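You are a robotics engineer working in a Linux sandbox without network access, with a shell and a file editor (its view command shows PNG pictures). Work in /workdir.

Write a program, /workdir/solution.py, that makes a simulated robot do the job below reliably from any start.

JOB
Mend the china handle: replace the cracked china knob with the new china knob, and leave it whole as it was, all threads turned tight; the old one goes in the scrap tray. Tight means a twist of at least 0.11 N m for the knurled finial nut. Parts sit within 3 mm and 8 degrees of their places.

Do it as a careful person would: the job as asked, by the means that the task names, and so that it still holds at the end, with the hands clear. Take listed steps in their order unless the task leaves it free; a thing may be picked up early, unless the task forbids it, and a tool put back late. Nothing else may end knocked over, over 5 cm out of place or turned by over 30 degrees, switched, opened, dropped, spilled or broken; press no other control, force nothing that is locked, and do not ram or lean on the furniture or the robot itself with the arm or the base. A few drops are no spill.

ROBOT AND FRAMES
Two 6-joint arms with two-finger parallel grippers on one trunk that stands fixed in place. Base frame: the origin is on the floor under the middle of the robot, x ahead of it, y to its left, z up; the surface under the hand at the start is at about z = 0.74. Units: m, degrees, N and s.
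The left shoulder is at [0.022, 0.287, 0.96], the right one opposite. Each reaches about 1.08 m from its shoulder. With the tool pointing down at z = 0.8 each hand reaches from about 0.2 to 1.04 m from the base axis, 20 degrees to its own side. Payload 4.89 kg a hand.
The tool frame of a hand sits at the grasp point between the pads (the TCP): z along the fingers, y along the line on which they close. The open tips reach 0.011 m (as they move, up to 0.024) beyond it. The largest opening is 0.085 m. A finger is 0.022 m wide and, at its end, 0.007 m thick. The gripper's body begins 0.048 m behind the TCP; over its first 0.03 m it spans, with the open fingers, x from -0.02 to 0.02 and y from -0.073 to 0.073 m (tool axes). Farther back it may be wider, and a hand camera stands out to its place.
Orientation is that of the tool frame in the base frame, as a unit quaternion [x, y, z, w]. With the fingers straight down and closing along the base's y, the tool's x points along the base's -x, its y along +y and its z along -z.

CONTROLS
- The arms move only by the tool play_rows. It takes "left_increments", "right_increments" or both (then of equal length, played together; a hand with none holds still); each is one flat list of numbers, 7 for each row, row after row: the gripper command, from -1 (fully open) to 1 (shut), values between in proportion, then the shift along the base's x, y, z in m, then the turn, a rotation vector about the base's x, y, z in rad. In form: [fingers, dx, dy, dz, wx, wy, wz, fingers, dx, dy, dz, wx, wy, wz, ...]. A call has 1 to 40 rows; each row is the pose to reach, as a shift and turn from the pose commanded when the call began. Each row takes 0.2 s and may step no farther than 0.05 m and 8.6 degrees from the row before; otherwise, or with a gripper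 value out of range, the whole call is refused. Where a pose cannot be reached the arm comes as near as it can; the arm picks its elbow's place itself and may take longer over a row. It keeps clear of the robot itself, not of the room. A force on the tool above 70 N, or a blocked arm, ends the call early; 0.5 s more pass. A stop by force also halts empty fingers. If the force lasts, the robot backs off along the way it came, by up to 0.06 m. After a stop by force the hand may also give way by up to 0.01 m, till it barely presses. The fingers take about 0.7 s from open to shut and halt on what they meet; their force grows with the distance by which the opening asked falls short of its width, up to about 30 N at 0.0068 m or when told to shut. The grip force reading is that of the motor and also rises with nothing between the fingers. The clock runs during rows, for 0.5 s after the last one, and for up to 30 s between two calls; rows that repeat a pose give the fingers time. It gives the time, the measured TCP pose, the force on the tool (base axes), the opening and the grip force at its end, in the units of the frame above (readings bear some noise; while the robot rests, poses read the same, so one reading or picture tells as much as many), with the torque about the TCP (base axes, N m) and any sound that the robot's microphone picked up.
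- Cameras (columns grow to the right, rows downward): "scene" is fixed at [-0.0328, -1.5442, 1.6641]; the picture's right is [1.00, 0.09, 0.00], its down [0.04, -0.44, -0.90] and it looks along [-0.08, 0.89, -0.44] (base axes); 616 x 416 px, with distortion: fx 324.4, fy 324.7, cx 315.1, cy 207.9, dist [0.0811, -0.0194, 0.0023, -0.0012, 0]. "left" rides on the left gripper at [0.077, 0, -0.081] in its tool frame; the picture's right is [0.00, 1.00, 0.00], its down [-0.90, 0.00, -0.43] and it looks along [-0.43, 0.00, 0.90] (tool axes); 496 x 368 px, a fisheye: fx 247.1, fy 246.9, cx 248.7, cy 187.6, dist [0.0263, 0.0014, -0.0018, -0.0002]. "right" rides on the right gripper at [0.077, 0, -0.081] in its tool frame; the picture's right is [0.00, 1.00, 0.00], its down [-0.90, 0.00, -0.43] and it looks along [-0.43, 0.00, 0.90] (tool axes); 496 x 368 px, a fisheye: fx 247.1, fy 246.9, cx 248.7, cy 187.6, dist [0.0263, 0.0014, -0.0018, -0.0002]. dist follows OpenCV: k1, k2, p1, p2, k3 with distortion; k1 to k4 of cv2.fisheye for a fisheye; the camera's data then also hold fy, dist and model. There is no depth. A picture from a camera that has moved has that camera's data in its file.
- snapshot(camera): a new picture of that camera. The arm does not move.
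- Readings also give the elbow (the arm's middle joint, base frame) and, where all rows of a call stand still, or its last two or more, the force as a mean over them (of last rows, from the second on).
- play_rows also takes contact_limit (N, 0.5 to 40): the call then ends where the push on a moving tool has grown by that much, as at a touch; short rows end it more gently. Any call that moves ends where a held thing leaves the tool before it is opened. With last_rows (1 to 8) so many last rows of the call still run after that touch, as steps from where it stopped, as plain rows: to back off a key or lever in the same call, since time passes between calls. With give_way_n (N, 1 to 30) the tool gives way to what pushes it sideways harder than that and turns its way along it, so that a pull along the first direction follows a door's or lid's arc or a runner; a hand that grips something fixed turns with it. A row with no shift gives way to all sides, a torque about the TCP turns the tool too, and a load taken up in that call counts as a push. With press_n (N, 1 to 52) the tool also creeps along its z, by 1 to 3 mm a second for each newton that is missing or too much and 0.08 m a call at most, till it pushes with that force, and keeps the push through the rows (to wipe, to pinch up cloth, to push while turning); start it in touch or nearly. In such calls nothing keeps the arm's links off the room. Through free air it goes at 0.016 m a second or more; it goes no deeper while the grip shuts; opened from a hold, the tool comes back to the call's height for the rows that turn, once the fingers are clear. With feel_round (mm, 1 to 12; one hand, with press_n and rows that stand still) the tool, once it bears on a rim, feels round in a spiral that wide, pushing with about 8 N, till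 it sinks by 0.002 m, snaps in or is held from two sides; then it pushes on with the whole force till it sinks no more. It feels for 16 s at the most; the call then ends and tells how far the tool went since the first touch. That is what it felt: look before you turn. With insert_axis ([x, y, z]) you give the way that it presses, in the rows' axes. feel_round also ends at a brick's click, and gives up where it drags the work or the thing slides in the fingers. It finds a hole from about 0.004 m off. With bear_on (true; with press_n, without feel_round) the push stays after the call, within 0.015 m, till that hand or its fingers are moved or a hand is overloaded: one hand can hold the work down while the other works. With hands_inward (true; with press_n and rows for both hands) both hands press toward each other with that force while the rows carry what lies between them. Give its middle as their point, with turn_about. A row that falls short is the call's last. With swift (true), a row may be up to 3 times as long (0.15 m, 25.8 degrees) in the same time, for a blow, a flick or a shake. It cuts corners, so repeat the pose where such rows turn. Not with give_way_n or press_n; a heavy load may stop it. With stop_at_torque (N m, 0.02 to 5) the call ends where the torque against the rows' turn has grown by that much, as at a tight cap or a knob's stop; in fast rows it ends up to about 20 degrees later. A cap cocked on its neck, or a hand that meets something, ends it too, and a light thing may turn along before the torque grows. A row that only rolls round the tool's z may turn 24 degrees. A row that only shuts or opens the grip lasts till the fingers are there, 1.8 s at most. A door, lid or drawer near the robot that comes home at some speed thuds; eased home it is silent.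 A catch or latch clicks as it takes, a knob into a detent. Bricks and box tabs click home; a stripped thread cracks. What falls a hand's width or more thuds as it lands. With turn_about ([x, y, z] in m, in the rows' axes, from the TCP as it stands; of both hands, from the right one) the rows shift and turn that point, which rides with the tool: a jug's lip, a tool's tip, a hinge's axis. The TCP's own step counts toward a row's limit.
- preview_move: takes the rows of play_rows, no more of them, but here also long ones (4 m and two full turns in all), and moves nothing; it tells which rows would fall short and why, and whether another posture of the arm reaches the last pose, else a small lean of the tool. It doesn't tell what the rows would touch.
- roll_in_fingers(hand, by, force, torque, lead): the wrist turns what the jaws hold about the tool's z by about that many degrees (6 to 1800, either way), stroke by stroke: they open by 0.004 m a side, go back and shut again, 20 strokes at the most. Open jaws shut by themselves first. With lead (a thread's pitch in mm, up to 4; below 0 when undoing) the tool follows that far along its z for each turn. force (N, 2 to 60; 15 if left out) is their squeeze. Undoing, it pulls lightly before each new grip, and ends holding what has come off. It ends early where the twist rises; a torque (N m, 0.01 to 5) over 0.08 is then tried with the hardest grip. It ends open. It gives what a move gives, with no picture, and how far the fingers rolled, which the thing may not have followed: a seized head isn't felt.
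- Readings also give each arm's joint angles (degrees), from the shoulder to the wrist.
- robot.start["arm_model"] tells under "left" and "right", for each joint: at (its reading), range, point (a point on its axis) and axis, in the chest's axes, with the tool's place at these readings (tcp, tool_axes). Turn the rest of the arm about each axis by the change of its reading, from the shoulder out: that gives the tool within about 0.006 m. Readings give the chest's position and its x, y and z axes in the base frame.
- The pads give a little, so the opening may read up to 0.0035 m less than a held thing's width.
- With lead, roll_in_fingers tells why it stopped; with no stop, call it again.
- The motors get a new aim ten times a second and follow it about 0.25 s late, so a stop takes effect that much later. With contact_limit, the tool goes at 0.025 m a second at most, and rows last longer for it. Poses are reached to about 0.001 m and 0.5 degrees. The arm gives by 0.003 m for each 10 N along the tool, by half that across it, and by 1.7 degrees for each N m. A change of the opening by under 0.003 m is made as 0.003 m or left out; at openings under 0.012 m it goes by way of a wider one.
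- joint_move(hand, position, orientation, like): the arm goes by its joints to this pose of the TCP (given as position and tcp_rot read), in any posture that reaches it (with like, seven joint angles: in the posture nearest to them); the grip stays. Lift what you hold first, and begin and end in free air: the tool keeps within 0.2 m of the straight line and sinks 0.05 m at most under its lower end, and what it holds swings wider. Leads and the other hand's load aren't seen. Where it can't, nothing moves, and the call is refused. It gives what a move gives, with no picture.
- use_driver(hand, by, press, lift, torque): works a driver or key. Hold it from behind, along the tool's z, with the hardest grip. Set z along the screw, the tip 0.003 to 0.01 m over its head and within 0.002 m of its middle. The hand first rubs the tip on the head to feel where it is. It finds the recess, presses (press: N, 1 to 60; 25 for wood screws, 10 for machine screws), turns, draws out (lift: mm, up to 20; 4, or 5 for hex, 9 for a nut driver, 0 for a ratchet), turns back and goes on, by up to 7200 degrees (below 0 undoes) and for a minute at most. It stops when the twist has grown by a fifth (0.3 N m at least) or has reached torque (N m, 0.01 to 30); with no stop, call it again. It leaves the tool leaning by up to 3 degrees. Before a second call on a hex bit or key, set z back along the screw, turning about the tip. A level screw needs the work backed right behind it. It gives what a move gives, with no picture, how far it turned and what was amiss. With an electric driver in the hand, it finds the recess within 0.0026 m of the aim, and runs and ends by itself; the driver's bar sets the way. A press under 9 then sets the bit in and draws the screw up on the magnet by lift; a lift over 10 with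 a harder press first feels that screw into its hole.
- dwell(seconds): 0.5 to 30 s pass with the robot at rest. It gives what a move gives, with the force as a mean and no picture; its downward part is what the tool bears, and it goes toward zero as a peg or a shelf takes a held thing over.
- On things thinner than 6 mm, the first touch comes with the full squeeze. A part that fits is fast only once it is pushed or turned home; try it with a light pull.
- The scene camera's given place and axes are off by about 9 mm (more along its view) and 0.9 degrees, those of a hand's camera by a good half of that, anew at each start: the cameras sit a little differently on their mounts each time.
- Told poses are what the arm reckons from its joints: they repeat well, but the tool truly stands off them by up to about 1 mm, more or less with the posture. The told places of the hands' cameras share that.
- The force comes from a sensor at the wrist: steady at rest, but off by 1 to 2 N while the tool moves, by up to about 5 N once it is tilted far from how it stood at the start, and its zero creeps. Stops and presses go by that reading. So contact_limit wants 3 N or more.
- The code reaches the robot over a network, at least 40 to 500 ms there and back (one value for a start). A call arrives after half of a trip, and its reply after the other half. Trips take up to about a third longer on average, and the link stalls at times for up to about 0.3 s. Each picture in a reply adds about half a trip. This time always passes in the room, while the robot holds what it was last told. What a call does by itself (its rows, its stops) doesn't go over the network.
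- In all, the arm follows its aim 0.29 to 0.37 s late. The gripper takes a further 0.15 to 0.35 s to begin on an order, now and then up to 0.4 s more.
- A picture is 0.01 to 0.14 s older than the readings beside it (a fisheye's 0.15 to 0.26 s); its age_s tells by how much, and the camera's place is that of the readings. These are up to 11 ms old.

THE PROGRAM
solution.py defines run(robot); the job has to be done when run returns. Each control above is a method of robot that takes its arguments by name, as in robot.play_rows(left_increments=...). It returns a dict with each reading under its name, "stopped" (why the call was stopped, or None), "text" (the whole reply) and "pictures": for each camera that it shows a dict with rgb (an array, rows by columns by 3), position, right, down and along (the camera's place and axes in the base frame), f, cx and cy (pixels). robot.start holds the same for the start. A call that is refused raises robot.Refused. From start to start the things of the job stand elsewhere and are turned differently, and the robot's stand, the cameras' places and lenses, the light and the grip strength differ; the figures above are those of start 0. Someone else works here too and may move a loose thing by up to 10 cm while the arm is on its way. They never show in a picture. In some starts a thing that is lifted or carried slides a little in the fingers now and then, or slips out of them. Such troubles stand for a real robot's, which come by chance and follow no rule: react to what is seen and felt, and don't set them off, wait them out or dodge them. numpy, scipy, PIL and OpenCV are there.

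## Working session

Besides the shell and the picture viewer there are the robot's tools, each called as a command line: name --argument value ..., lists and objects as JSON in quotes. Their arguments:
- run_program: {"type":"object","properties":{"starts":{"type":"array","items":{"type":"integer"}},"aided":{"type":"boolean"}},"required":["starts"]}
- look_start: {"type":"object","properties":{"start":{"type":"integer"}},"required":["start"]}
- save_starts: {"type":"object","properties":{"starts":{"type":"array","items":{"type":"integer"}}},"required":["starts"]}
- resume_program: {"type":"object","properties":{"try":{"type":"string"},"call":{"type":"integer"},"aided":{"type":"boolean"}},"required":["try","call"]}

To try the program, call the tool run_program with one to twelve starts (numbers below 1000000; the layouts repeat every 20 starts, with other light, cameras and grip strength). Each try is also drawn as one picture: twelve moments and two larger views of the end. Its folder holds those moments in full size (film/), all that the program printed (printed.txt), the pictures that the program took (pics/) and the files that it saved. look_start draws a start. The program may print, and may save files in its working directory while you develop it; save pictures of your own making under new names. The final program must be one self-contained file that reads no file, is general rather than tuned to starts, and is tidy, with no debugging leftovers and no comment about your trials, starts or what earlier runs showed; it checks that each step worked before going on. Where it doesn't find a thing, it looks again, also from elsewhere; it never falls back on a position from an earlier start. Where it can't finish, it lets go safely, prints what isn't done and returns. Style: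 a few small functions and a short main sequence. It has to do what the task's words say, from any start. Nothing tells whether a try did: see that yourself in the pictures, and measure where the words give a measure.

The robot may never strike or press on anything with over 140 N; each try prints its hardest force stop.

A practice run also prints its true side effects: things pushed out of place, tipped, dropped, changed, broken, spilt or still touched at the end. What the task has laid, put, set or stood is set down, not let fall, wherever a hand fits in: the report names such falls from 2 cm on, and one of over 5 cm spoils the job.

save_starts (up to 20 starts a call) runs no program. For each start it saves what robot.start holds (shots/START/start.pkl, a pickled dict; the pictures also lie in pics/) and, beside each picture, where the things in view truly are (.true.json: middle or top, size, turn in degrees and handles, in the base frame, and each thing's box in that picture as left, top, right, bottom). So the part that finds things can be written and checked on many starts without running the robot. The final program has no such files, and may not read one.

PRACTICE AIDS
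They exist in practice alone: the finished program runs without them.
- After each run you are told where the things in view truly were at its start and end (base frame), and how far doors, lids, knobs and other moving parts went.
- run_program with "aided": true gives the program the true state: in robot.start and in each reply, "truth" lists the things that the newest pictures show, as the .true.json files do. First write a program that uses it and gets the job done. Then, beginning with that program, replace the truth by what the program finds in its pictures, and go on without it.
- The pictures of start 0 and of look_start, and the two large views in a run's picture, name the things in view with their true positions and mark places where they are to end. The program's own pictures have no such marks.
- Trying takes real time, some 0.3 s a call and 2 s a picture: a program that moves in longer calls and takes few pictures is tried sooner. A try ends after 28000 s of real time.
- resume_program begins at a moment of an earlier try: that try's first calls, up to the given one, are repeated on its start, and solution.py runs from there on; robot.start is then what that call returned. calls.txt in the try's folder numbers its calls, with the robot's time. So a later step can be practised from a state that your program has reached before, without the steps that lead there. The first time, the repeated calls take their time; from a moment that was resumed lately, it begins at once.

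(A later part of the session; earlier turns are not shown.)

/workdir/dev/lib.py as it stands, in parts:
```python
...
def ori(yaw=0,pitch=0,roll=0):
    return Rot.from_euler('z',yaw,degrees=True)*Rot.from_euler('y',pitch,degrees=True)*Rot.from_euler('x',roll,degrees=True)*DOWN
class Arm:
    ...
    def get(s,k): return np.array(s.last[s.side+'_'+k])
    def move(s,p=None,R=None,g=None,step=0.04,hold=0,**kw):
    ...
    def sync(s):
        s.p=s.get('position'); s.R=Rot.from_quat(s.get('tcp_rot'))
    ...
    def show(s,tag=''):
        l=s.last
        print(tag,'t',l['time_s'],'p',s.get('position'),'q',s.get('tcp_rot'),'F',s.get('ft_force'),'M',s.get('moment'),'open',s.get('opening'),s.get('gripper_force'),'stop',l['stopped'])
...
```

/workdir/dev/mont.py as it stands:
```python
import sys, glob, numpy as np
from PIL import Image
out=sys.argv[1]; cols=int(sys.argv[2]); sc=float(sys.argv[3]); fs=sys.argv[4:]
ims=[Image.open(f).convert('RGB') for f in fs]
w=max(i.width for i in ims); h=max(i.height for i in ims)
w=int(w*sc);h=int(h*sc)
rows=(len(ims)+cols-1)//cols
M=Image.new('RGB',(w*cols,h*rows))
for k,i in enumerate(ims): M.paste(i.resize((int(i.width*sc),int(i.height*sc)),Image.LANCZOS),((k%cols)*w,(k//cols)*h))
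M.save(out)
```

resume_program --try "runs/003_start0" --call 35 --aided true

```text
start 0: the program ran to its end; ended at 266 s after 8 calls; force stops 0; side effects: knob nut is still touched; picture: runs/004_start0/film.png
truly, at the start (base frame, m): china knob middle [0.54, -0.149, 0.762], turned 58.0 degrees; brass collar middle [0.61, -0.02, 0.888], turned -90.0 degrees; knurled finial nut middle [0.61, -0.02, 0.901], turned -90.0 degrees; cracked china knob middle [0.61, -0.02, 0.87], turned -90.0 degrees; scrap tray top [0.544, -0.25, 0.753], turned 86.0 degrees; scrap tray middle [0.544, -0.25, 0.76], turned 86.0 degrees; painted drawer middle [0.61, 0.035, 0.829], turned -90.0 degrees; drawer work board middle [0.63, 0.0, 0.759], turned -90.0 degrees
truly, at the end (base frame, m): china knob middle [0.54, -0.149, 0.762], turned 58.0 degrees; brass collar middle [0.61, -0.02, 0.888], turned -90.0 degrees; knurled finial nut middle [0.609, -0.019, 0.972], turned -97.0 degrees; cracked china knob middle [0.61, -0.02, 0.87], turned -90.0 degrees; scrap tray top [0.544, -0.25, 0.753], turned 86.0 degrees; painted drawer middle [0.611, 0.035, 0.829], turned -90.0 degrees; drawer work board middle [0.63, 0.0, 0.759], turned -90.0 degrees; drawer knob leaflet middle [0.903, -0.017, 0.873], turned -84.0 degrees; scrap tray middle [0.544, -0.25, 0.76], turned 86.0 degrees
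lar', 'centre': [0.61, -0.02, 0.888], 'size': [0.023, 0.022, 0.008], 'yaw': -90.0, 'tilt': 0, 'foot_top_z': [0.884, 0.892]}
   {'name': 'knurled finial nut', 'centre': [0.611, -0.02, 0.913], 'size': [0.017, 0.016, 0.018], 'yaw': 83.0, 'tilt': 1, 'foot_top_z': [0.903, 0.922]}
   {'name': 'cracked china knob', 'centre': [0.61, -0.02, 0.87], 'size': [0.039, 0.037, 0.027], 'yaw': -90.0, 'tilt': 0, 'foot_top_z': [0.857, 0.884]}
taken
   {'name': 'china knob', 'centre': [0.54, -0.149, 0.762], 'size': [0.039, 0.037, 0.027], 'yaw': 58.0, 'tilt': 0, 'foot_top_z': [0.749, 0.776]}
   {'name': 'brass collar', 'centre': [0.61, -0.02, 0.888], 'size': [0.023, 0.022, 0.008], 'yaw': -90.0, 'tilt': 0, 'foot_top_z': [0.884, 0.892]}
   {'name': 'knurled finial nut', 'centre': [0.611, -0.02, 0.913], 'size': [0.017, 0.016, 0.018], 'yaw': 83.0, 'tilt': 1, 'foot_top_z': [0.903, 0.922]}
   {'name': 'cracked china knob', 'centre': [0.61, -0.02, 0.87], 'size': [0.039, 0.037, 0.027], 'yaw': -90.0, 'tilt': 0, 'foot_top_z': [0.857, 0.884]}
 t 259.2 p [ 0.6104 -0.0201  0.9602] q [ 1.    -0.003 -0.007  0.003] F [-0.3  0.2 -0.5] M [-0.02 -0.04 -0.01] open 0.0168 30.1 stop None
taken
   {'name': 'china knob', 'centre': [0.54, -0.149, 0.762], 'size': [0.039, 0.037, 0.027], 'yaw': 58.0, 'tilt': 0, 'foot_top_z': [0.749, 0.776]}
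   {'name': 'brass collar', 'centre': [0.61, -0.02, 0.888], 'size': [0.023, 0.022, 0.008], 'yaw': -90.0, 'tilt': 0, 'foot_top_z': [0.884, 0.892]}
   {'name': 'knurled finial nut', 'centre': [0.611, -0.02, 0.942], 'size': [0.017, 0.016, 0.018], 'yaw': 83.0, 'tilt': 1, 'foot_top_z': [0.933, 0.951]}
   {'name': 'cracked china knob', 'centre': [0.61, -0.02, 0.87], 'size': [0.039, 0.037, 0.027], 'yaw': -90.0, 'tilt': 0, 'foot_top_z': [0.857, 0.884]}
 t 265.2 p [ 0.6097 -0.0199  0.9903] q [-0.003  1.     0.001  0.   ] F [-0.3  0.1 -0.5] M [-0.02 -0.04  0.  ] open 0.0168 29.9 stop None
taken
   {'name': 'china knob', 'centre': [0.54, -0.149, 0.762], 'size': [0.039, 0.037, 0.027], 'yaw': 58.0, 'tilt': 0, 'foot_top_z': [0.749, 0.776]}
   {'name': 'brass collar', 'centre': [0.61, -0.02, 0.888], 'size': [0.023, 0.022, 0.008], 'yaw': -90.0, 'tilt': 0, 'foot_top_z': [0.884, 0.892]}
   {'name': 'knurled finial nut', 'centre': [0.609, -0.019, 0.972], 'size': [0.017, 0.016, 0.018], 'yaw': -97.0, 'tilt': 1, 'foot_top_z': [0.963, 0.982]}
   {'name': 'cracked china knob', 'centre': [0.61, -0.02, 0.87], 'size': [0.039, 0.037, 0.027], 'yaw': -90.0, 'tilt': 0, 'foot_top_z': [0.857, 0.884]}
```

```bash
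cd /workdir; grep -v "knob\|collar'" runs/004_start0/printed.txt | cut -c1-170 | head -50; python3 dev/mont.py dev/m.png 2 1.5 $(ls runs/004_start0/pics/*right.png | tail -4)
```

```text
time_s: 198.5
right_position: [0.6108, -0.021, 0.9238]
right_tcp_rot: [1.0, -0.001, -0.001, -0.003]
right_ft_force: [-0.5, 0.7, -0.5]
right_mean force: [-0.42, 0.6, -0.28]
right_moment: [-0.08, -0.06, -0.02]
right_opening: 0.026
right_gripper_force: 0.1
right_joint angles: [24.4, 29.6, 0.0, 85.1, 114.8, 89.7, -155.5]
right_elbow: [0.248, -0.3267, 1.329]
fingers rolled: -900.0
strokes: 6
   {'name': 'knurled finial nut', 'centre': [0.61, -0.02, 0.906], 'size': [0.017, 0.016, 0.018], 'yaw': 86.0, 'tilt': 0, 'foot_top_z': [0.896, 0.915]}
taken
   {'name': 'knurled finial nut', 'centre': [0.61, -0.02, 0.906], 'size': [0.017, 0.016, 0.018], 'yaw': 86.0, 'tilt': 0, 'foot_top_z': [0.896, 0.915]}
time_s: 257.0
right_position: [0.6108, -0.02, 0.9308]
right_tcp_rot: [1.0, -0.003, -0.007, 0.003]
right_ft_force: [-0.2, 0.3, -0.4]
right_moment: [-0.05, -0.01, -0.01]
right_opening: 0.0168
right_gripper_force: 30.2
right_joint angles: [24.6, 29.7, 0.0, 83.6, 112.4, 89.9, -155.0]
right_elbow: [0.2489, -0.3259, 1.3289]
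fingers rolled: -720.0
strokes: 5
stopped: it has come off its thread and is still held
   {'name': 'knurled finial nut', 'centre': [0.611, -0.02, 0.913], 'size': [0.017, 0.016, 0.018], 'yaw': 83.0, 'tilt': 1, 'foot_top_z': [0.903, 0.922]}
taken
   {'name': 'knurled finial nut', 'centre': [0.611, -0.02, 0.913], 'size': [0.017, 0.016, 0.018], 'yaw': 83.0, 'tilt': 1, 'foot_top_z': [0.903, 0.922]}
 t 259.2 p [ 0.6104 -0.0201  0.9602] q [ 1.    -0.003 -0.007  0.003] F [-0.3  0.2 -0.5] M [-0.02 -0.04 -0.01] open 0.0168 30.1 stop None
taken
   {'name': 'knurled finial nut', 'centre': [0.611, -0.02, 0.942], 'size': [0.017, 0.016, 0.018], 'yaw': 83.0, 'tilt': 1, 'foot_top_z': [0.933, 0.951]}
 t 265.2 p [ 0.6097 -0.0199  0.9903] q [-0.003  1.     0.001  0.   ] F [-0.3  0.1 -0.5] M [-0.02 -0.04  0.  ] open 0.0168 29.9 stop None
taken
   {'name': 'knurled finial nut', 'centre': [0.609, -0.019, 0.972], 'size': [0.017, 0.016, 0.018], 'yaw': -97.0, 'tilt': 1, 'foot_top_z': [0.963, 0.982]}
```

View /workdir/dev/m.png

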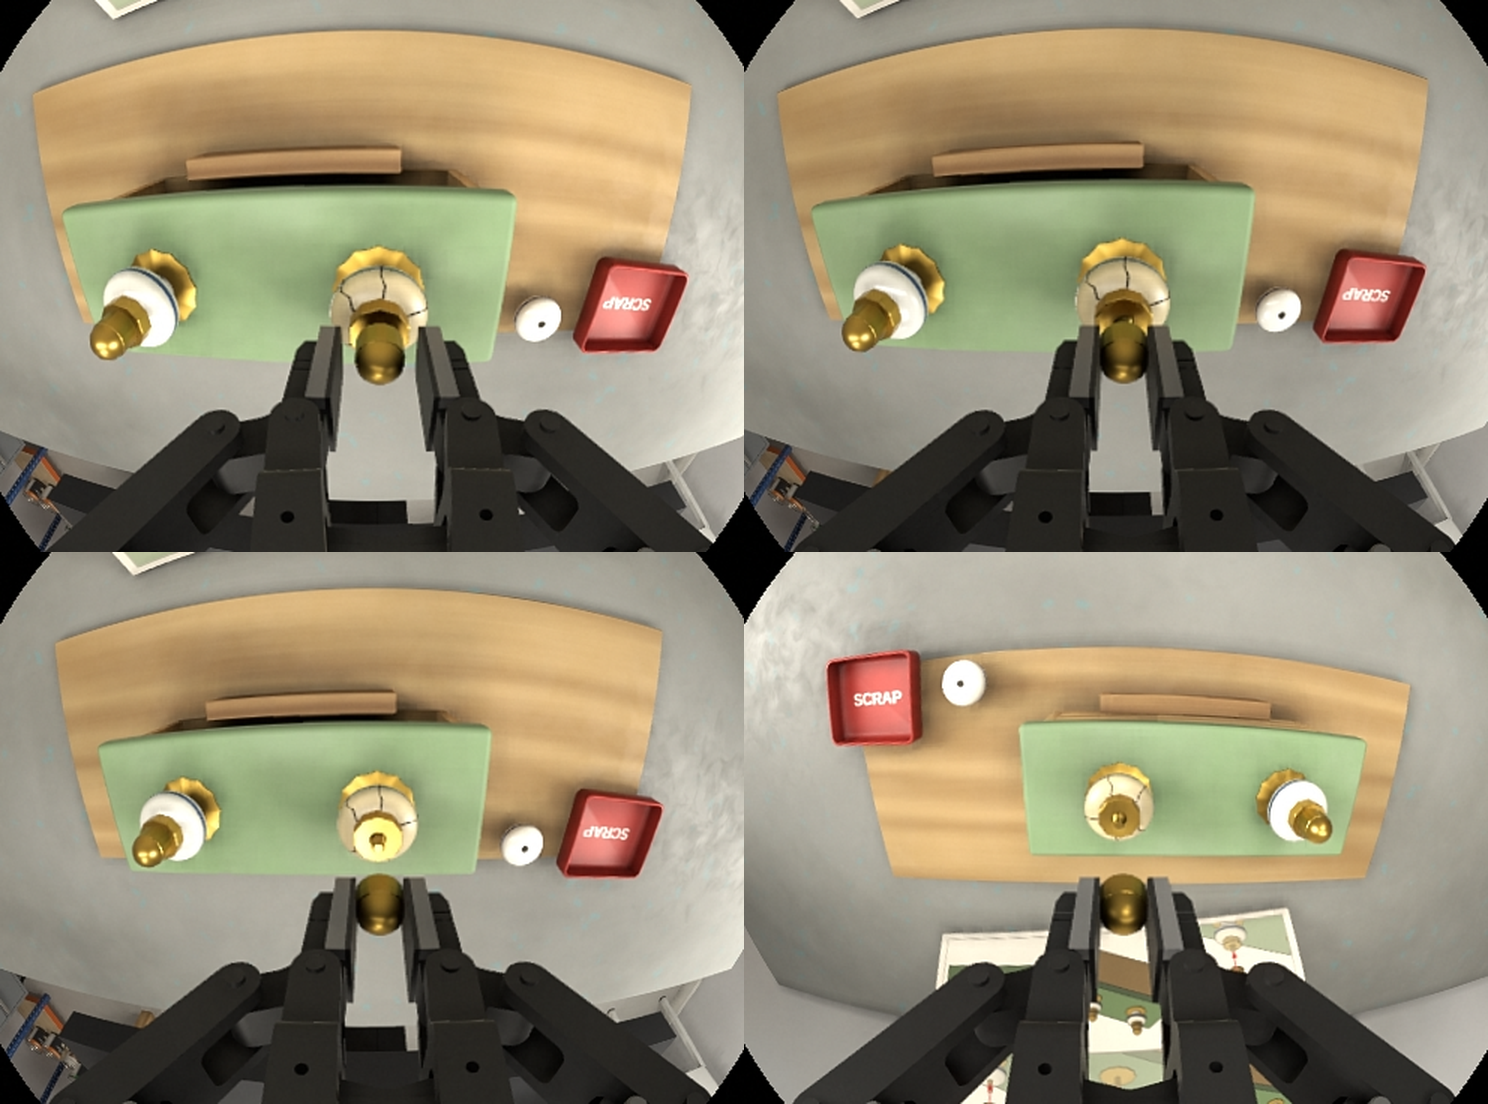

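```bash
cd /workdir; cat runs/004_start0/calls.txt | tail -3; cat > dev/ex4.py <<'E'
def G(w): return float(np.clip(1-2*w/0.085,-1,1))
def brief(r,side='right'):
    print('\n'.join(l for l in r['text'].split('\n') if not l.startswith(('left','chest','right_joint','right_elbow'))))
def tr(r,*names):
    for t in r.get('truth',[]):
        if 'centre' in t and t['name'] in names: print('  ',t['name'],t['centre'],t['yaw'],t['tilt'])
NUT,COL,OLD,NEW='knurled finial nut','brass collar','cracked china knob','china knob'
def run(robot):
    R=Arm(robot,'right'); R.g=1
    def sn(*n):
        r=robot.snapshot(camera='right'); tr(r,*n); return r
    R.move([0.585,0.035,0.95],ori(0))
    R.move([0.585,0.035,0.888])
    R.move([0.585,0.035,0.87],step=0.001,contact_limit=4); R.show('nut down'); sn(NUT)
    R.move(g=G(0.026),hold=3); R.move([0.585,0.035,0.95]); sn(NUT)
    R.move([0.61,-0.02,0.94],ori(0),g=G(0.036)); R.move([0.61,-0.02,0.9095],hold=1); sn(COL)
    R.move(g=1); R.show('collar grip'); sn(COL)
    R.move([0.61,-0.02,0.94],step=0.01); R.show('lift'); sn(COL)
    R.move([0.635,0.035,0.94]); R.move([0.635,0.035,0.888])
    R.move([0.635,0.035,0.87],step=0.001,contact_limit=4); R.show('collar down'); sn(COL)
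    R.move(g=G(0.032),hold=3); R.move([0.635,0.035,0.95]); sn(COL)
    R.move([0.61,-0.02,0.95],ori(0),g=G(0.055)); sn(OLD); R.move([0.61,-0.02,0.888],hold=1); sn(OLD)
    R.move(g=1); R.show('knob grip'); sn(OLD)
    R.move([0.61,-0.02,0.94],step=0.01); R.show('lift'); sn(OLD)
    R.move([0.544,-0.25,0.94]); R.move([0.544,-0.25,0.795]); sn(OLD)
    R.move([0.544,-0.25,0.77],step=0.001,contact_limit=4); R.show('old down'); sn(OLD)
    R.move(g=G(0.05),hold=3); R.move([0.544,-0.25,0.95]); sn(OLD)
    R.move([0.61,-0.02,0.95],ori(0),g=G(0.055)); sn()
    R.move([0.59,-0.02,0.94],ori(0,-45)); sn()
    R.move([0.61,-0.02,0.95],ori(0),g=1)
    R.move([0.61,-0.02,0.93]); R.move([0.61,-0.02,0.91],step=0.001,contact_limit=4); R.show('stud top');
    R.move([0.61,-0.02,0.95],g=G(0.055))
    R.move([0.54,-0.149,0.95]); R.move([0.54,-0.149,0.82]); sn(NEW); R.move([0.54,-0.149,0.780],hold=1); sn(NEW)
    R.move(g=1); R.show('new grip'); sn(NEW)
    R.move([0.54,-0.149,0.94]); sn(NEW)
    R.move([0.61,-0.02,0.94],hold=1); sn(NEW)
E
cat dev/lib.py dev/ex4.py > solution.py
```

```text
41 259.6 s snapshot
42 265.2 s play_rows
43 265.6 s snapshot
```

resume_program --try "runs/004_start0" --call 43 --aided true

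```text
start 0: the program ran to its end; ended at 343 s after 56 calls; force stops 0; side effects: knob new is still touched; picture: runs/005_start0/film.png
truly, at the start (base frame, m): china knob middle [0.54, -0.149, 0.762], turned 58.0 degrees; brass collar middle [0.61, -0.02, 0.888], turned -90.0 degrees; knurled finial nut middle [0.61, -0.02, 0.901], turned -90.0 degrees; cracked china knob middle [0.61, -0.02, 0.87], turned -90.0 degrees; scrap tray top [0.544, -0.25, 0.753], turned 86.0 degrees; scrap tray middle [0.544, -0.25, 0.76], turned 86.0 degrees; painted drawer middle [0.61, 0.035, 0.829], turned -90.0 degrees; drawer work board middle [0.63, 0.0, 0.759], turned -90.0 degrees
truly, at the end (base frame, m): china knob middle [0.61, -0.019, 0.922], turned 58.0 degrees; brass collar middle [0.636, 0.036, 0.858], turned -90.0 degrees; knurled finial nut middle [0.584, 0.035, 0.863], turned -97.0 degrees; cracked china knob middle [0.545, -0.25, 0.766], turned -90.0 degrees; scrap tray top [0.544, -0.25, 0.753], turned 86.0 degrees; painted drawer middle [0.611, 0.035, 0.829], turned -90.0 degrees; drawer work board middle [0.63, 0.0, 0.759], turned -90.0 degrees; scrap tray middle [0.544, -0.25, 0.76], turned 86.0 degrees; drawer knob leaflet middle [0.903, -0.017, 0.873], turned -84.0 degrees
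t [0.584, 0.035, 0.863] -97.0 1
   knurled finial nut [0.584, 0.035, 0.863] -97.0 0
   brass collar [0.61, -0.02, 0.888] -90.0 0
collar grip t 280.7 p [ 0.6095 -0.0199  0.9098] q [0.002 1.    0.    0.003] F [-0.1  0.3  0.3] M [-0.06 -0.02  0.  ] open 0.0228 29.9 stop None
   brass collar [0.61, -0.019, 0.888] -90.0 0
lift t 283.1 p [ 0.6098 -0.0201  0.9402] q [0.002 1.    0.    0.003] F [-0.5  0.3 -0.5] M [-0.05 -0.07 -0.02] open 0.0228 29.9 stop None
   brass collar [0.611, -0.019, 0.918] -90.0 0
collar down t 289.7 p [0.635  0.0352 0.8798] q [0.002 1.    0.001 0.004] F [-0.8  0.1  0.3] M [-0.02 -0.11  0.  ] open 0.0228 29.9 stop stopped in row 13 (right hand): the force on the tool changed by as much as was asked; the commanded pose now lies on the row's line, as far along as the tool got
   brass collar [0.636, 0.036, 0.858] -90.0 0
   brass collar [0.636, 0.036, 0.858] -90.0 0
   cracked china knob [0.61, -0.02, 0.87] -90.0 0
   cracked china knob [0.61, -0.02, 0.87] -90.0 0
knob grip t 300.0 p [ 0.6098 -0.0199  0.8881] q [-0.003  1.     0.    -0.002] F [-0.4 -0.7  0.6] M [ 0.02 -0.07  0.02] open 0.0389 30.0 stop None
   cracked china knob [0.61, -0.019, 0.871] -90.0 1
lift t 302.7 p [ 0.6095 -0.02    0.9403] q [-0.003  1.     0.    -0.002] F [-0.4  0.2 -1.1] M [-0.04 -0.06 -0.01] open 0.0389 30.3 stop None
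   cracked china knob [0.61, -0.019, 0.923] -90.0 1
   cracked china knob [0.545, -0.25, 0.778] -90.0 1
old down t 311.5 p [ 0.544  -0.2501  0.7839] q [-0.003  1.    -0.001 -0.002] F [-0.5  0.3  0.1] M [-0.03 -0.09  0.  ] open 0.0389 29.7 stop stopped in row 15 (right hand): the force on the tool changed by as much as was asked; the commanded pose now lies on the row's line, as far along as the tool got
   cracked china knob [0.545, -0.25, 0.767] -90.0 1
   cracked china knob [0.545, -0.25, 0.766] -90.0 0
stud top t 327.9 p [ 0.6104 -0.0201  0.9244] q [0.002 1.    0.003 0.   ] F [-0.6  0.2  0.4] M [-0.05 -0.08  0.  ] open 0.0 24.3 stop stopped in row 9 (right hand): the force on the tool changed by as much as was asked; the commanded pose now lies on the row's line, as far along as the tool got
   china knob [0.54, -0.149, 0.762] 58.0 0
   china knob [0.54, -0.149, 0.762] 58.0 0
new grip t 337.4 p [ 0.5395 -0.149   0.7803] q [ 0.002  1.     0.001 -0.002] F [-0.8  0.5  0.1] M [-0.06 -0.1  -0.01] open 0.0389 29.2 stop None
   china knob [0.54, -0.148, 0.763] 58.0 1
   china knob [0.541, -0.148, 0.922] 58.0 1
   china knob [0.61, -0.019, 0.922] 58.0 1
```

```bash
cd /workdir; head -3 runs/005_start0/printed.txt | cut -c1-150; ls runs/005_start0/pics/*right.png | wc -l; python3 dev/mont.py dev/m.png 4 1.0 $(ls runs/005_start0/pics/*right.png | tail -21 | sed -n '3p;5p;6p;7p;11p;13p;15p;16p;17p;18p;19p;21p')
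```

```text
nut down t 271.0 p [0.5854 0.0348 0.8813] q [ 0.002  1.    -0.002 -0.001] F [-0.2  0.7  0.3] M [-0.09 -0.06  0.01] open 0.0168 29.9 stop stopped in ro
   knurled finial nut [0.584, 0.035, 0.863] -97.0 1
   knurled finial nut [0.584, 0.035, 0.863] -97.0 0
22
```

View /workdir/dev/m.png

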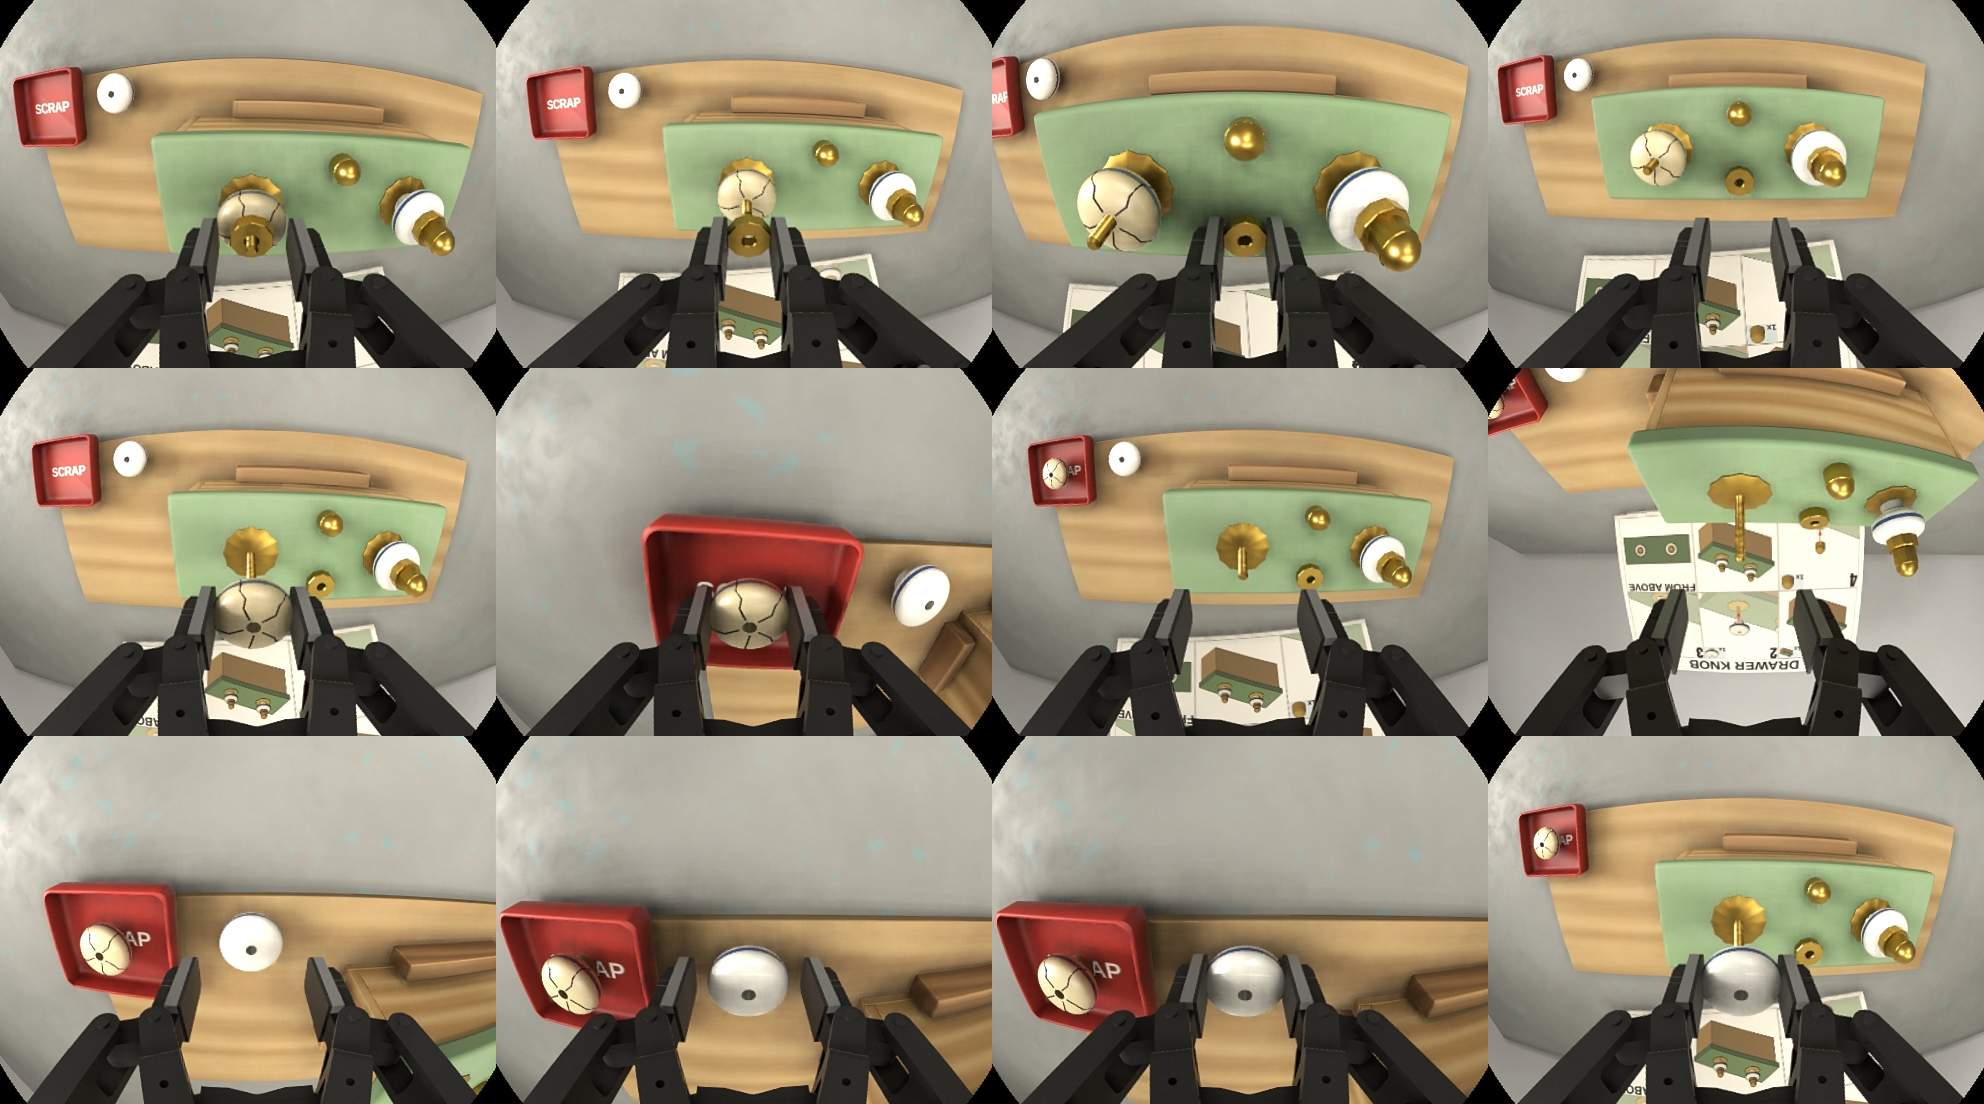

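```bash
cd /workdir; cat >> dev/lib.py <<'E'
def G(w): return float(np.clip(1-2*w/0.085,-1,1))
def brief(r,side='right'):
    print(' | '.join(l for l in r['text'].split('\n') if not l.startswith(('left','chest','right_joint','right_elbow','right joints'))))
def tr(r,*names):
    for t in r.get('truth',[]):
        if 'centre' in t and t['name'] in names: print('  ',t['name'],t['centre'],t['yaw'],t['tilt'])
NUT,COL,OLD,NEW='knurled finial nut','brass collar','cracked china knob','china knob'
E
cat > dev/ex5.py <<'E'
def run(robot):
    R=Arm(robot,'right'); R.g=1
    def sn(*n):
        r=robot.snapshot(camera='right'); tr(r,*n); return r
    c=np.array([0.6103,-0.0205])
    for d in [(0,0),(1,0),(2,0),(3,0),(-1,0),(-2,0),(-3,0),(0,1),(0,2),(0,-1),(0,-2)]:
        xy=c+np.array(d)/1000
        R.move([*xy,0.935],ori(0),hold=1)
        R.move([*xy,0.922],step=0.001,contact_limit=4); print(d,R.get('position'),R.get('ft_force'),bool(R.last['stopped'])); tr(R.last,NEW)
        R.move([*xy,0.935],step=0.005)
    xy=c+[0.003,0.001]
    R.move([*xy,0.935],hold=1); R.move([*xy,0.922],step=0.001,contact_limit=4); R.show()
    r=R.move(hold=5,press_n=8,feel_round=5); brief(r); tr(r,NEW); R.sync(); sn(NEW)
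    R.move([*R.p[:2],0.88],step=0.003,contact_limit=5); R.show(); tr(R.last,NEW)
    R.move(g=G(0.05),hold=3); R.move(R.p+[0,0,0.06]); sn(NEW)
    R.move([0.6355,0.0355,0.95],ori(0),g=G(0.034)); R.move([0.6355,0.0355,0.8795],hold=1); R.move(g=1); R.show(); sn(COL)
    R.move([0.6355,0.0355,0.935]); R.move([*c,0.935]); sn(COL)
    for d in [(0,0),(1,0),(2,0),(3,0),(-1,0),(-2,0),(-3,0),(0,1),(0,2),(0,-1),(0,-2)]:
        xy=c+np.array(d)/1000
        R.move([*xy,0.929],ori(0),hold=1)
        R.move([*xy,0.918],step=0.001,contact_limit=4); print(d,R.get('position'),R.get('ft_force'),bool(R.last['stopped'])); tr(R.last,COL)
        R.move([*xy,0.929],step=0.005)
    xy=c+[0.003,0.001]
    R.move([*xy,0.929],hold=1); R.move([*xy,0.918],step=0.001,contact_limit=4); R.show()
    r=R.move(hold=5,press_n=8,feel_round=5); brief(r); tr(r,COL); R.sync(); sn(COL)
    R.move([*R.p[:2],0.90],step=0.003,contact_limit=5); R.show(); tr(R.last,COL)
    R.move(g=G(0.034),hold=3); R.move(R.p+[0,0,0.04]); sn(COL)
    R.move([0.584,0.035,0.95],ori(0),g=G(0.03)); R.move([0.584,0.035,0.8805],hold=1); R.move(g=1); R.show(); sn(NUT)
    R.move([0.584,0.035,0.935]); R.move([*c,0.935]); sn(NUT)
E
cat dev/lib.py dev/ex5.py > solution.py; tail -1 runs/005_start0/calls.txt
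```

```text
99 342.4 s snapshot
```

resume_program --try "runs/005_start0" --call 99 --aided true

```text
start 0: the program ran to its end; ended at 510 s after 96 calls; force stops 0; side effects: knob nut is still touched; picture: runs/006_start0/film.png
truly, at the start (base frame, m): china knob middle [0.54, -0.149, 0.762], turned 58.0 degrees; brass collar middle [0.61, -0.02, 0.888], turned -90.0 degrees; knurled finial nut middle [0.61, -0.02, 0.901], turned -90.0 degrees; cracked china knob middle [0.61, -0.02, 0.87], turned -90.0 degrees; scrap tray top [0.544, -0.25, 0.753], turned 86.0 degrees; scrap tray middle [0.544, -0.25, 0.76], turned 86.0 degrees; painted drawer middle [0.61, 0.035, 0.829], turned -90.0 degrees; drawer work board middle [0.63, 0.0, 0.759], turned -90.0 degrees
truly, at the end (base frame, m): china knob middle [0.61, -0.02, 0.87], turned 59.0 degrees; brass collar middle [0.611, -0.02, 0.888], turned -90.0 degrees; knurled finial nut middle [0.611, -0.02, 0.918], turned -97.0 degrees; cracked china knob middle [0.545, -0.25, 0.766], turned -90.0 degrees; scrap tray top [0.544, -0.25, 0.753], turned 86.0 degrees; painted drawer middle [0.61, 0.035, 0.829], turned -90.0 degrees; drawer work board middle [0.63, 0.0, 0.759], turned -90.0 degrees; scrap tray middle [0.544, -0.25, 0.76], turned 86.0 degrees; drawer knob leaflet middle [0.903, -0.017, 0.873], turned -84.0 degrees

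(1, 0) [ 0.6106 -0.0204  0.9237] [-0.6  0.6  0.1] True
   brass collar [0.611, -0.02, 0.903] -90.0 0
(2, 0) [ 0.6128 -0.0202  0.9252] [-0.7  0.1 -0.1] True
   brass collar [0.613, -0.019, 0.904] -89.0 0
(3, 0) [ 0.6139 -0.0211  0.9251] [-0.6  0.4  0. ] True
   brass collar [0.614, -0.021, 0.904] -90.0 0
(-1, 0) [ 0.6094 -0.0206  0.9184] [-0.1  0.2 -0.6] False
   brass collar [0.61, -0.02, 0.897] -90.0 0
(-2, 0) [ 0.6074 -0.0207  0.9253] [-0.5  0.1 -0.4] True
   brass collar [0.608, -0.02, 0.904] -90.0 0
(-3, 0) [ 0.6079 -0.0206  0.9252] [-0.8  0.1 -0.5] True
   brass collar [0.608, -0.02, 0.904] -89.0 0
(0, 1) [ 0.6101 -0.0196  0.924 ] [-0.8 -0.2  0. ] True
   brass collar [0.611, -0.019, 0.903] -89.0 0
(0, 2) [ 0.61   -0.0175  0.9251] [-0.4  0.3 -0.2] True
   brass collar [0.611, -0.017, 0.904] -90.0 0
(0, -1) [ 0.61   -0.0214  0.9235] [-0.7  0.6 -0.6] True
   brass collar [0.611, -0.021, 0.902] -90.0 1
(0, -2) [ 0.6112 -0.0232  0.9252] [-0.6  0.1 -0.2] True
   brass collar [0.612, -0.023, 0.904] -89.0 0
 t 489.9 p [ 0.6132 -0.0193  0.9253] q [-0.003  1.    -0.002 -0.001] F [-1.   0.4  0.5] M [-0.05 -0.12  0.  ] open 0.0228 30.1 stop stopped in row 7 (right hand): the force on the tool changed by as much as was asked; the commanded pose now lies on the row's line, as far along as the tool got
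time_s: 495.5 | right_position: [0.6101, -0.0205, 0.9088] | right_tcp_rot: [-0.003, 1.0, -0.001, 0.002] | right_ft_force: [-0.8, 0.6, 1.2] | right_mean force: [-1.16, -0.1, 5.63] | right_moment: [-0.05, -0.09, 0.01] | right_opening: 0.0228 | right_gripper_force: 29.6 | the right tool went since the first touch: [-0.0029, -0.0011, -0.0161] | stopped in row 6 (right hand): it sank and bears again, or is held from two sides; the commanded pose is now the measured one
   brass collar [0.611, -0.02, 0.888] -89.0 0
   brass collar [0.61, -0.02, 0.888] -89.0 0
 t 497.4 p [ 0.6101 -0.0205  0.9088] q [-0.003  1.    -0.002  0.002] F [-0.8 -0.2 -0.6] M [ 0.02 -0.11  0.01] open 0.0228 29.3 stop stopped in row 3 (right hand): the force on the tool changed by as much as was asked; the commanded pose now lies on the row's line, as far along as the tool got
   brass collar [0.611, -0.02, 0.888] -89.0 0
   brass collar [0.611, -0.02, 0.888] -90.0 0
 t 506.1 p [0.584  0.0349 0.8801] q [ 0.002  1.     0.001 -0.001] F [-0.8 -0.1 -0.5] M [ 0.   -0.11  0.  ] open 0.0168 29.8 stop None
   knurled finial nut [0.585, 0.036, 0.863] -97.0 0
   knurled finial nut [0.611, -0.02, 0.918] -97.0 0
```

```bash
cd /workdir; cat runs/006_start0/printed.txt | cut -c1-420
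```

```text
(0, 0) [ 0.6103 -0.02    0.9298] [-0.6 -0.4  0.3] True
   china knob [0.611, -0.019, 0.912] 58.0 1
(1, 0) [ 0.6112 -0.0211  0.9296] [-1.2  0.1 -0.1] True
   china knob [0.612, -0.02, 0.912] 58.0 1
(2, 0) [ 0.6122 -0.02    0.9313] [-0.6  0.3 -0.2] True
   china knob [0.613, -0.019, 0.914] 58.0 1
(3, 0) [ 0.6132 -0.0202  0.9314] [-0.2  0.8 -0.2] True
   china knob [0.614, -0.02, 0.914] 58.0 1
(-1, 0) [ 0.6093 -0.0206  0.9221] [-0.3  0.4 -0.5] False
   china knob [0.61, -0.02, 0.904] 58.0 1
(-2, 0) [ 0.609  -0.0209  0.9223] [ 0.7  0.3 -0.4] False
   china knob [0.61, -0.02, 0.905] 58.0 1
(-3, 0) [ 0.6088 -0.0208  0.9299] [0.1 0.6 0.4] True
   china knob [0.609, -0.02, 0.912] 58.0 1
(0, 1) [ 0.6094 -0.0201  0.9294] [-0.4 -0.5 -1.2] True
   china knob [0.61, -0.02, 0.911] 58.0 1
(0, 2) [ 0.6102 -0.018   0.9316] [-0.6  0.3  0.2] True
   china knob [0.611, -0.017, 0.914] 58.0 1
(0, -1) [ 0.6103 -0.0209  0.9216] [-0.7  0.3 -0.7] False
   china knob [0.611, -0.02, 0.904] 58.0 0
(0, -2) [ 0.6102 -0.0214  0.9296] [-0.2  1.1  0.1] True
   china knob [0.611, -0.021, 0.912] 58.0 0
 t 406.9 p [ 0.6131 -0.0206  0.9315] q [-0.003  1.    -0.004 -0.001] F [-0.6  0.4  0.2] M [-0.03 -0.08 -0.01] open 0.0389 29.5 stop stopped in row 8 (right hand): the force on the tool changed by as much as was asked; the commanded pose now lies on the row's line, as far along as the tool got
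time_s: 414.9 | right_position: [0.61, -0.021, 0.8884] | right_tcp_rot: [-0.003, 1.0, -0.004, 0.009] | right_ft_force: [-0.7, 0.2, 0.3] | right_mean force: [-0.19, -0.22, 4.23] | right_moment: [-0.05, -0.07, 0.0] | right_opening: 0.0389 | right_gripper_force: 29.6 | the right tool went since the first touch: [-0.0033, -0.0004, -0.0429] | stopped in row 6 (right hand): it sank and bears again, or is held from two side
   china knob [0.61, -0.021, 0.871] 59.0 2
   china knob [0.61, -0.02, 0.871] 59.0 2
 t 416.6 p [ 0.6099 -0.0209  0.8884] q [-0.003  1.    -0.004  0.009] F [-0.9  0.5  0.5] M [-0.04 -0.11  0.  ] open 0.0389 29.2 stop stopped in row 3 (right hand): the force on the tool changed by as much as was asked; the commanded pose now lies on the row's line, as far along as the tool got
   china knob [0.61, -0.02, 0.871] 59.0 2
   china knob [0.61, -0.021, 0.87] 59.0 0
 t 425.5 p [0.635  0.0356 0.8794] q [ 0.002  1.    -0.002 -0.001] F [0.1 0.4 0. ] M [-0.05  0.02 -0.01] open 0.0228 30.2 stop None
   brass collar [0.635, 0.036, 0.858] -90.0 0
   brass collar [0.611, -0.02, 0.914] -90.0 0
(0, 0) [ 0.6103 -0.0207  0.9175] [-0.7 -0.1 -0.4] False
   brass collar [0.611, -0.02, 0.897] -90.0 0
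(1, 0) [ 0.6106 -0.0204  0.9237] [-0.6  0.6  0.1] True
   brass collar [0.611, -0.02, 0.903] -90.0 0
(2, 0) [ 0.6128 -0.0202  0.9252] [-0.7  0.1 -0.1] True
   brass collar [0.613, -0.019, 0.904] -89.0 0
(3, 0) [ 0.6139 -0.0211  0.9251] [-0.6  0.4  0. ] True
   brass collar [0.614, -0.021, 0.904] -90.0 0
(-1, 0) [ 0.6094 -0.0206  0.9184] [-0.1  0.2 -0.6] False
   brass collar [0.61, -0.02, 0.897] -90.0 0
(-2, 0) [ 0.6074 -0.0207  0.9253] [-0.5  0.1 -0.4] True
   brass collar [0.608, -0.02, 0.904] -90.0 0
(-3, 0) [ 0.6079 -0.0206  0.9252] [-0.8  0.1 -0.5] True
   brass collar [0.608, -0.02, 0.904] -89.0 0
(0, 1) [ 0.6101 -0.0196  0.924 ] [-0.8 -0.2  0. ] True
   brass collar [0.611, -0.019, 0.903] -89.0 0
(0, 2) [ 0.61   -0.0175  0.9251] [-0.4  0.3 -0.2] True
   brass collar [0.611, -0.017, 0.904] -90.0 0
(0, -1) [ 0.61   -0.0214  0.9235] [-0.7  0.6 -0.6] True
   brass collar [0.611, -0.021, 0.902] -90.0 1
(0, -2) [ 0.6112 -0.0232  0.9252] [-0.6  0.1 -0.2] True
   brass collar [0.612, -0.023, 0.904] -89.0 0
 t 489.9 p [ 0.6132 -0.0193  0.9253] q [-0.003  1.    -0.002 -0.001] F [-1.   0.4  0.5] M [-0.05 -0.12  0.  ] open 0.0228 30.1 stop stopped in row 7 (right hand): the force on the tool changed by as much as was asked; the commanded pose now lies on the row's line, as far along as the tool got
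time_s: 495.5 | right_position: [0.6101, -0.0205, 0.9088] | right_tcp_rot: [-0.003, 1.0, -0.001, 0.002] | right_ft_force: [-0.8, 0.6, 1.2] | right_mean force: [-1.16, -0.1, 5.63] | right_moment: [-0.05, -0.09, 0.01] | right_opening: 0.0228 | right_gripper_force: 29.6 | the right tool went since the first touch: [-0.0029, -0.0011, -0.0161] | stopped in row 6 (right hand): it sank and bears again, or is held from two s
   brass collar [0.611, -0.02, 0.888] -89.0 0
   brass collar [0.61, -0.02, 0.888] -89.0 0
 t 497.4 p [ 0.6101 -0.0205  0.9088] q [-0.003  1.    -0.002  0.002] F [-0.8 -0.2 -0.6] M [ 0.02 -0.11  0.01] open 0.0228 29.3 stop stopped in row 3 (right hand): the force on the tool changed by as much as was asked; the commanded pose now lies on the row's line, as far along as the tool got
   brass collar [0.611, -0.02, 0.888] -89.0 0
   brass collar [0.611, -0.02, 0.888] -90.0 0
 t 506.1 p [0.584  0.0349 0.8801] q [ 0.002  1.     0.001 -0.001] F [-0.8 -0.1 -0.5] M [ 0.   -0.11  0.  ] open 0.0168 29.8 stop None
   knurled finial nut [0.585, 0.036, 0.863] -97.0 0
   knurled finial nut [0.611, -0.02, 0.918] -97.0 0
```

```bash
cd /workdir; cat > dev/ex6.py <<'E'
def run(robot):
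    R=Arm(robot,'right'); R.g=1
    def sn(*n):
        r=robot.snapshot(camera='right'); tr(r,*n); return r
    c=np.array([0.6097,-0.0208])
    for d in [(0,0),(1,0),(2,0),(-1,0),(-2,0),(0,1),(0,2),(0,-1),(0,-2)]:
        xy=c+np.array(d)/1000
        R.move([*xy,0.930],ori(0),hold=1)
        R.move([*xy,0.918],step=0.001,contact_limit=4); print(d,R.get('position'),R.get('ft_force'),bool(R.last['stopped'])); tr(R.last,NUT)
        R.move([*xy,0.930],step=0.005)
    xy=c+[0.003,0.001]
    R.move([*xy,0.930],hold=1); R.move([*xy,0.918],step=0.001,contact_limit=4); R.show()
    r=R.move(hold=5,press_n=8,feel_round=5); brief(r); tr(r,NUT); R.sync(); sn(NUT)
    for i in range(4):
        r=robot.roll_in_fingers(hand='right',by=900,lead=1.0,torque=0.16); R.last=r; brief(r); tr(r,NUT); print(r.keys())
        if r['stopped']: break
    sn(NUT)
E
cat dev/lib.py dev/ex6.py > solution.py; tail -1 runs/006_start0/calls.txt
```

```text
195 509.6 s snapshot
```

resume_program --try "runs/006_start0" --call 195 --aided true

```text
start 0: the program ran to its end; ended at 740 s after 35 calls; force stops 0; side effects: none; picture: runs/007_start0/film.png
truly, at the start (base frame, m): china knob middle [0.54, -0.149, 0.762], turned 58.0 degrees; brass collar middle [0.61, -0.02, 0.888], turned -90.0 degrees; knurled finial nut middle [0.61, -0.02, 0.901], turned -90.0 degrees; cracked china knob middle [0.61, -0.02, 0.87], turned -90.0 degrees; scrap tray top [0.544, -0.25, 0.753], turned 86.0 degrees; scrap tray middle [0.544, -0.25, 0.76], turned 86.0 degrees; painted drawer middle [0.61, 0.035, 0.829], turned -90.0 degrees; drawer work board middle [0.63, 0.0, 0.759], turned -90.0 degrees
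truly, at the end (base frame, m): china knob middle [0.608, -0.016, 0.87], turned 68.0 degrees; brass collar middle [0.608, -0.016, 0.888], turned -80.0 degrees; knurled finial nut middle [0.609, -0.016, 0.901], turned -124.0 degrees; cracked china knob middle [0.544, -0.246, 0.766], turned -90.0 degrees; scrap tray top [0.543, -0.246, 0.753], turned 86.0 degrees; painted drawer middle [0.609, 0.039, 0.829], turned -90.0 degrees; drawer work board middle [0.629, 0.004, 0.759], turned -90.0 degrees; scrap tray middle [0.543, -0.246, 0.76], turned 86.0 degrees; drawer knob leaflet middle [0.903, -0.017, 0.873], turned -84.0 degrees
on: [0.6092, -0.0164, 0.9204] | right_tcp_rot: [0.005, 1.0, 0.001, -0.004] | right_ft_force: [-1.1, 0.5, -0.1] | right_mean force: [-0.87, 0.37, -0.23] | right_moment: [-0.08, -0.16, 0.0] | right_opening: 0.0253 | right_gripper_force: 0.2 | fingers rolled: 900.0 | strokes: 7
   knurled finial nut [0.609, -0.016, 0.905] 72.0 0
dict_keys(['stopped', 'text', 'time_s', 'left_position', 'left_tcp_rot', 'left_ft_force', 'left_mean force', 'left_moment', 'left_opening', 'left_gripper_force', 'left_joint angles', 'left_elbow', 'right_position', 'right_tcp_rot', 'right_ft_force', 'right_mean force', 'right_moment', 'right_opening', 'right_gripper_force', 'right_joint angles', 'right_elbow', 'chest position', 'chest axes', 'fingers rolled', 'strokes', 'truth', 'pictures'])
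time_s: 701.4 | right_position: [0.6097, -0.0165, 0.9174] | right_tcp_rot: [0.009, 1.0, 0.003, -0.01] | right_ft_force: [-0.7, 0.2, 0.2] | right_mean force: [-0.79, 0.24, -0.16] | right_moment: [-0.04, -0.08, -0.02] | right_opening: 0.0253 | right_gripper_force: 0.2 | fingers rolled: 900.0 | strokes: 7
   knurled finial nut [0.609, -0.016, 0.902] -109.0 0
dict_keys(['stopped', 'text', 'time_s', 'left_position', 'left_tcp_rot', 'left_ft_force', 'left_mean force', 'left_moment', 'left_opening', 'left_gripper_force', 'left_joint angles', 'left_elbow', 'right_position', 'right_tcp_rot', 'right_ft_force', 'right_mean force', 'right_moment', 'right_opening', 'right_gripper_force', 'right_joint angles', 'right_elbow', 'chest position', 'chest axes', 'fingers rolled', 'strokes', 'truth', 'pictures'])
time_s: 739.6 | right_position: [0.6092, -0.0168, 0.9171] | right_tcp_rot: [-0.166, 0.986, 0.002, -0.011] | right_ft_force: [-0.8, 0.5, 0.2] | right_mean force: [-0.54, 0.26, -0.19] | right_moment: [-0.09, -0.1, 0.0] | right_opening: 0.0255 | right_gripper_force: 0.1 | fingers rolled: 387.0 | strokes: 5 | stopped: the twist at the wrist rose to the torque asked for
   knurled finial nut [0.609, -0.016, 0.901] -124.0 0
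dict_keys(['stopped', 'text', 'time_s', 'left_position', 'left_tcp_rot', 'left_ft_force', 'left_mean force', 'left_moment', 'left_opening', 'left_gripper_force', 'left_joint angles', 'left_elbow', 'right_position', 'right_tcp_rot', 'right_ft_force', 'right_mean force', 'right_moment', 'right_opening', 'right_gripper_force', 'right_joint angles', 'right_elbow', 'chest position', 'chest axes', 'fingers rolled', 'strokes', 'truth', 'pictures'])
   knurled finial nut [0.609, -0.016, 0.901] -124.0 0
```

```bash
cd /workdir; head -19 runs/007_start0/printed.txt | cut -c1-120
```

```text
(0, 0) [ 0.6096 -0.0207  0.9239] [-0.8  0.2 -0.5] True
   knurled finial nut [0.61, -0.02, 0.907] -107.0 0
(1, 0) [ 0.6107 -0.0205  0.9238] [-1.7 -0.1  0.3] True
   knurled finial nut [0.611, -0.02, 0.907] -107.0 0
(2, 0) [ 0.6117 -0.0204  0.9241] [-1.6  0.  -0.4] True
   knurled finial nut [0.611, -0.02, 0.907] -107.0 0
(-1, 0) [ 0.6096 -0.0208  0.924 ] [0.1 0.6 0.5] True
   knurled finial nut [0.61, -0.02, 0.907] -107.0 0
(-2, 0) [ 0.6068 -0.0212  0.926 ] [-0.8  0.1  0.3] True
   knurled finial nut [0.607, -0.021, 0.909] -108.0 0
(0, 1) [ 0.6102 -0.0201  0.9239] [-0.5 -0.2 -0.2] True
   knurled finial nut [0.61, -0.02, 0.907] -107.0 0
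(0, 2) [ 0.6102 -0.0192  0.9239] [-0.9 -2.8 -0.5] True
   knurled finial nut [0.61, -0.019, 0.907] -108.0 0
(0, -1) [ 0.6088 -0.0205  0.926 ] [-1.2  0.2  0. ] True
   knurled finial nut [0.609, -0.02, 0.909] -107.0 0
(0, -2) [ 0.6102 -0.0227  0.9263] [-0.8  0.6  0. ] True
   knurled finial nut [0.611, -0.022, 0.909] -108.0 0
 t 560.4 p [ 0.6132 -0.0205  0.9262] q [ 0.002  1.     0.001 -0.001] F [-0.7  0.6  0.5] M [-0.09 -0.08 -0.01] open 0.016
```

```bash
cd /workdir; tail -n +19 runs/007_start0/printed.txt | grep -v dict_keys | cut -c1-620 | head -8; tail -9 runs/007_start0/calls.txt;  python3 dev/mont.py dev/m.png 2 1.5 $(ls runs/007_start0/pics/*right.png | tail -2)
```

```text
 t 560.4 p [ 0.6132 -0.0205  0.9262] q [ 0.002  1.     0.001 -0.001] F [-0.7  0.6  0.5] M [-0.09 -0.08 -0.01] open 0.0161 29.8 stop stopped in row 6 (right hand): the force on the tool changed by as much as was asked; the commanded pose now lies on the row's line, as far along as the tool got
time_s: 578.0 | right_position: [0.6073, -0.0166, 0.9223] | right_tcp_rot: [0.002, 1.0, 0.001, 0.0] | right_ft_force: [2.0, -0.5, 5.4] | right_mean force: [-0.18, -0.03, 7.31] | right_moment: [0.06, -0.06, 0.01] | right_opening: 0.0161 | right_gripper_force: 29.5 | the right tool went since the first touch: [-0.0057, 0.004, -0.0038]
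   knurled finial nut [0.607, -0.016, 0.908] -108.0 1
   knurled finial nut [0.607, -0.016, 0.908] -108.0 1
time_s: 640.2 | right_position: [0.6092, -0.0164, 0.9204] | right_tcp_rot: [0.005, 1.0, 0.001, -0.004] | right_ft_force: [-1.1, 0.5, -0.1] | right_mean force: [-0.87, 0.37, -0.23] | right_moment: [-0.08, -0.16, 0.0] | right_opening: 0.0253 | right_gripper_force: 0.2 | fingers rolled: 900.0 | strokes: 7
   knurled finial nut [0.609, -0.016, 0.905] 72.0 0
time_s: 701.4 | right_position: [0.6097, -0.0165, 0.9174] | right_tcp_rot: [0.009, 1.0, 0.003, -0.01] | right_ft_force: [-0.7, 0.2, 0.2] | right_mean force: [-0.79, 0.24, -0.16] | right_moment: [-0.04, -0.08, -0.02] | right_opening: 0.0253 | right_gripper_force: 0.2 | fingers rolled: 900.0 | strokes: 7
   knurled finial nut [0.609, -0.016, 0.902] -109.0 0
222 556.9 s play_rows
223 558.2 s play_rows
224 560.4 s play_rows
225 578.0 s play_rows
226 578.4 s snapshot
227 640.2 s roll_in_fingers
228 701.4 s roll_in_fingers
229 739.6 s roll_in_fingers
230 740.0 s snapshot
```

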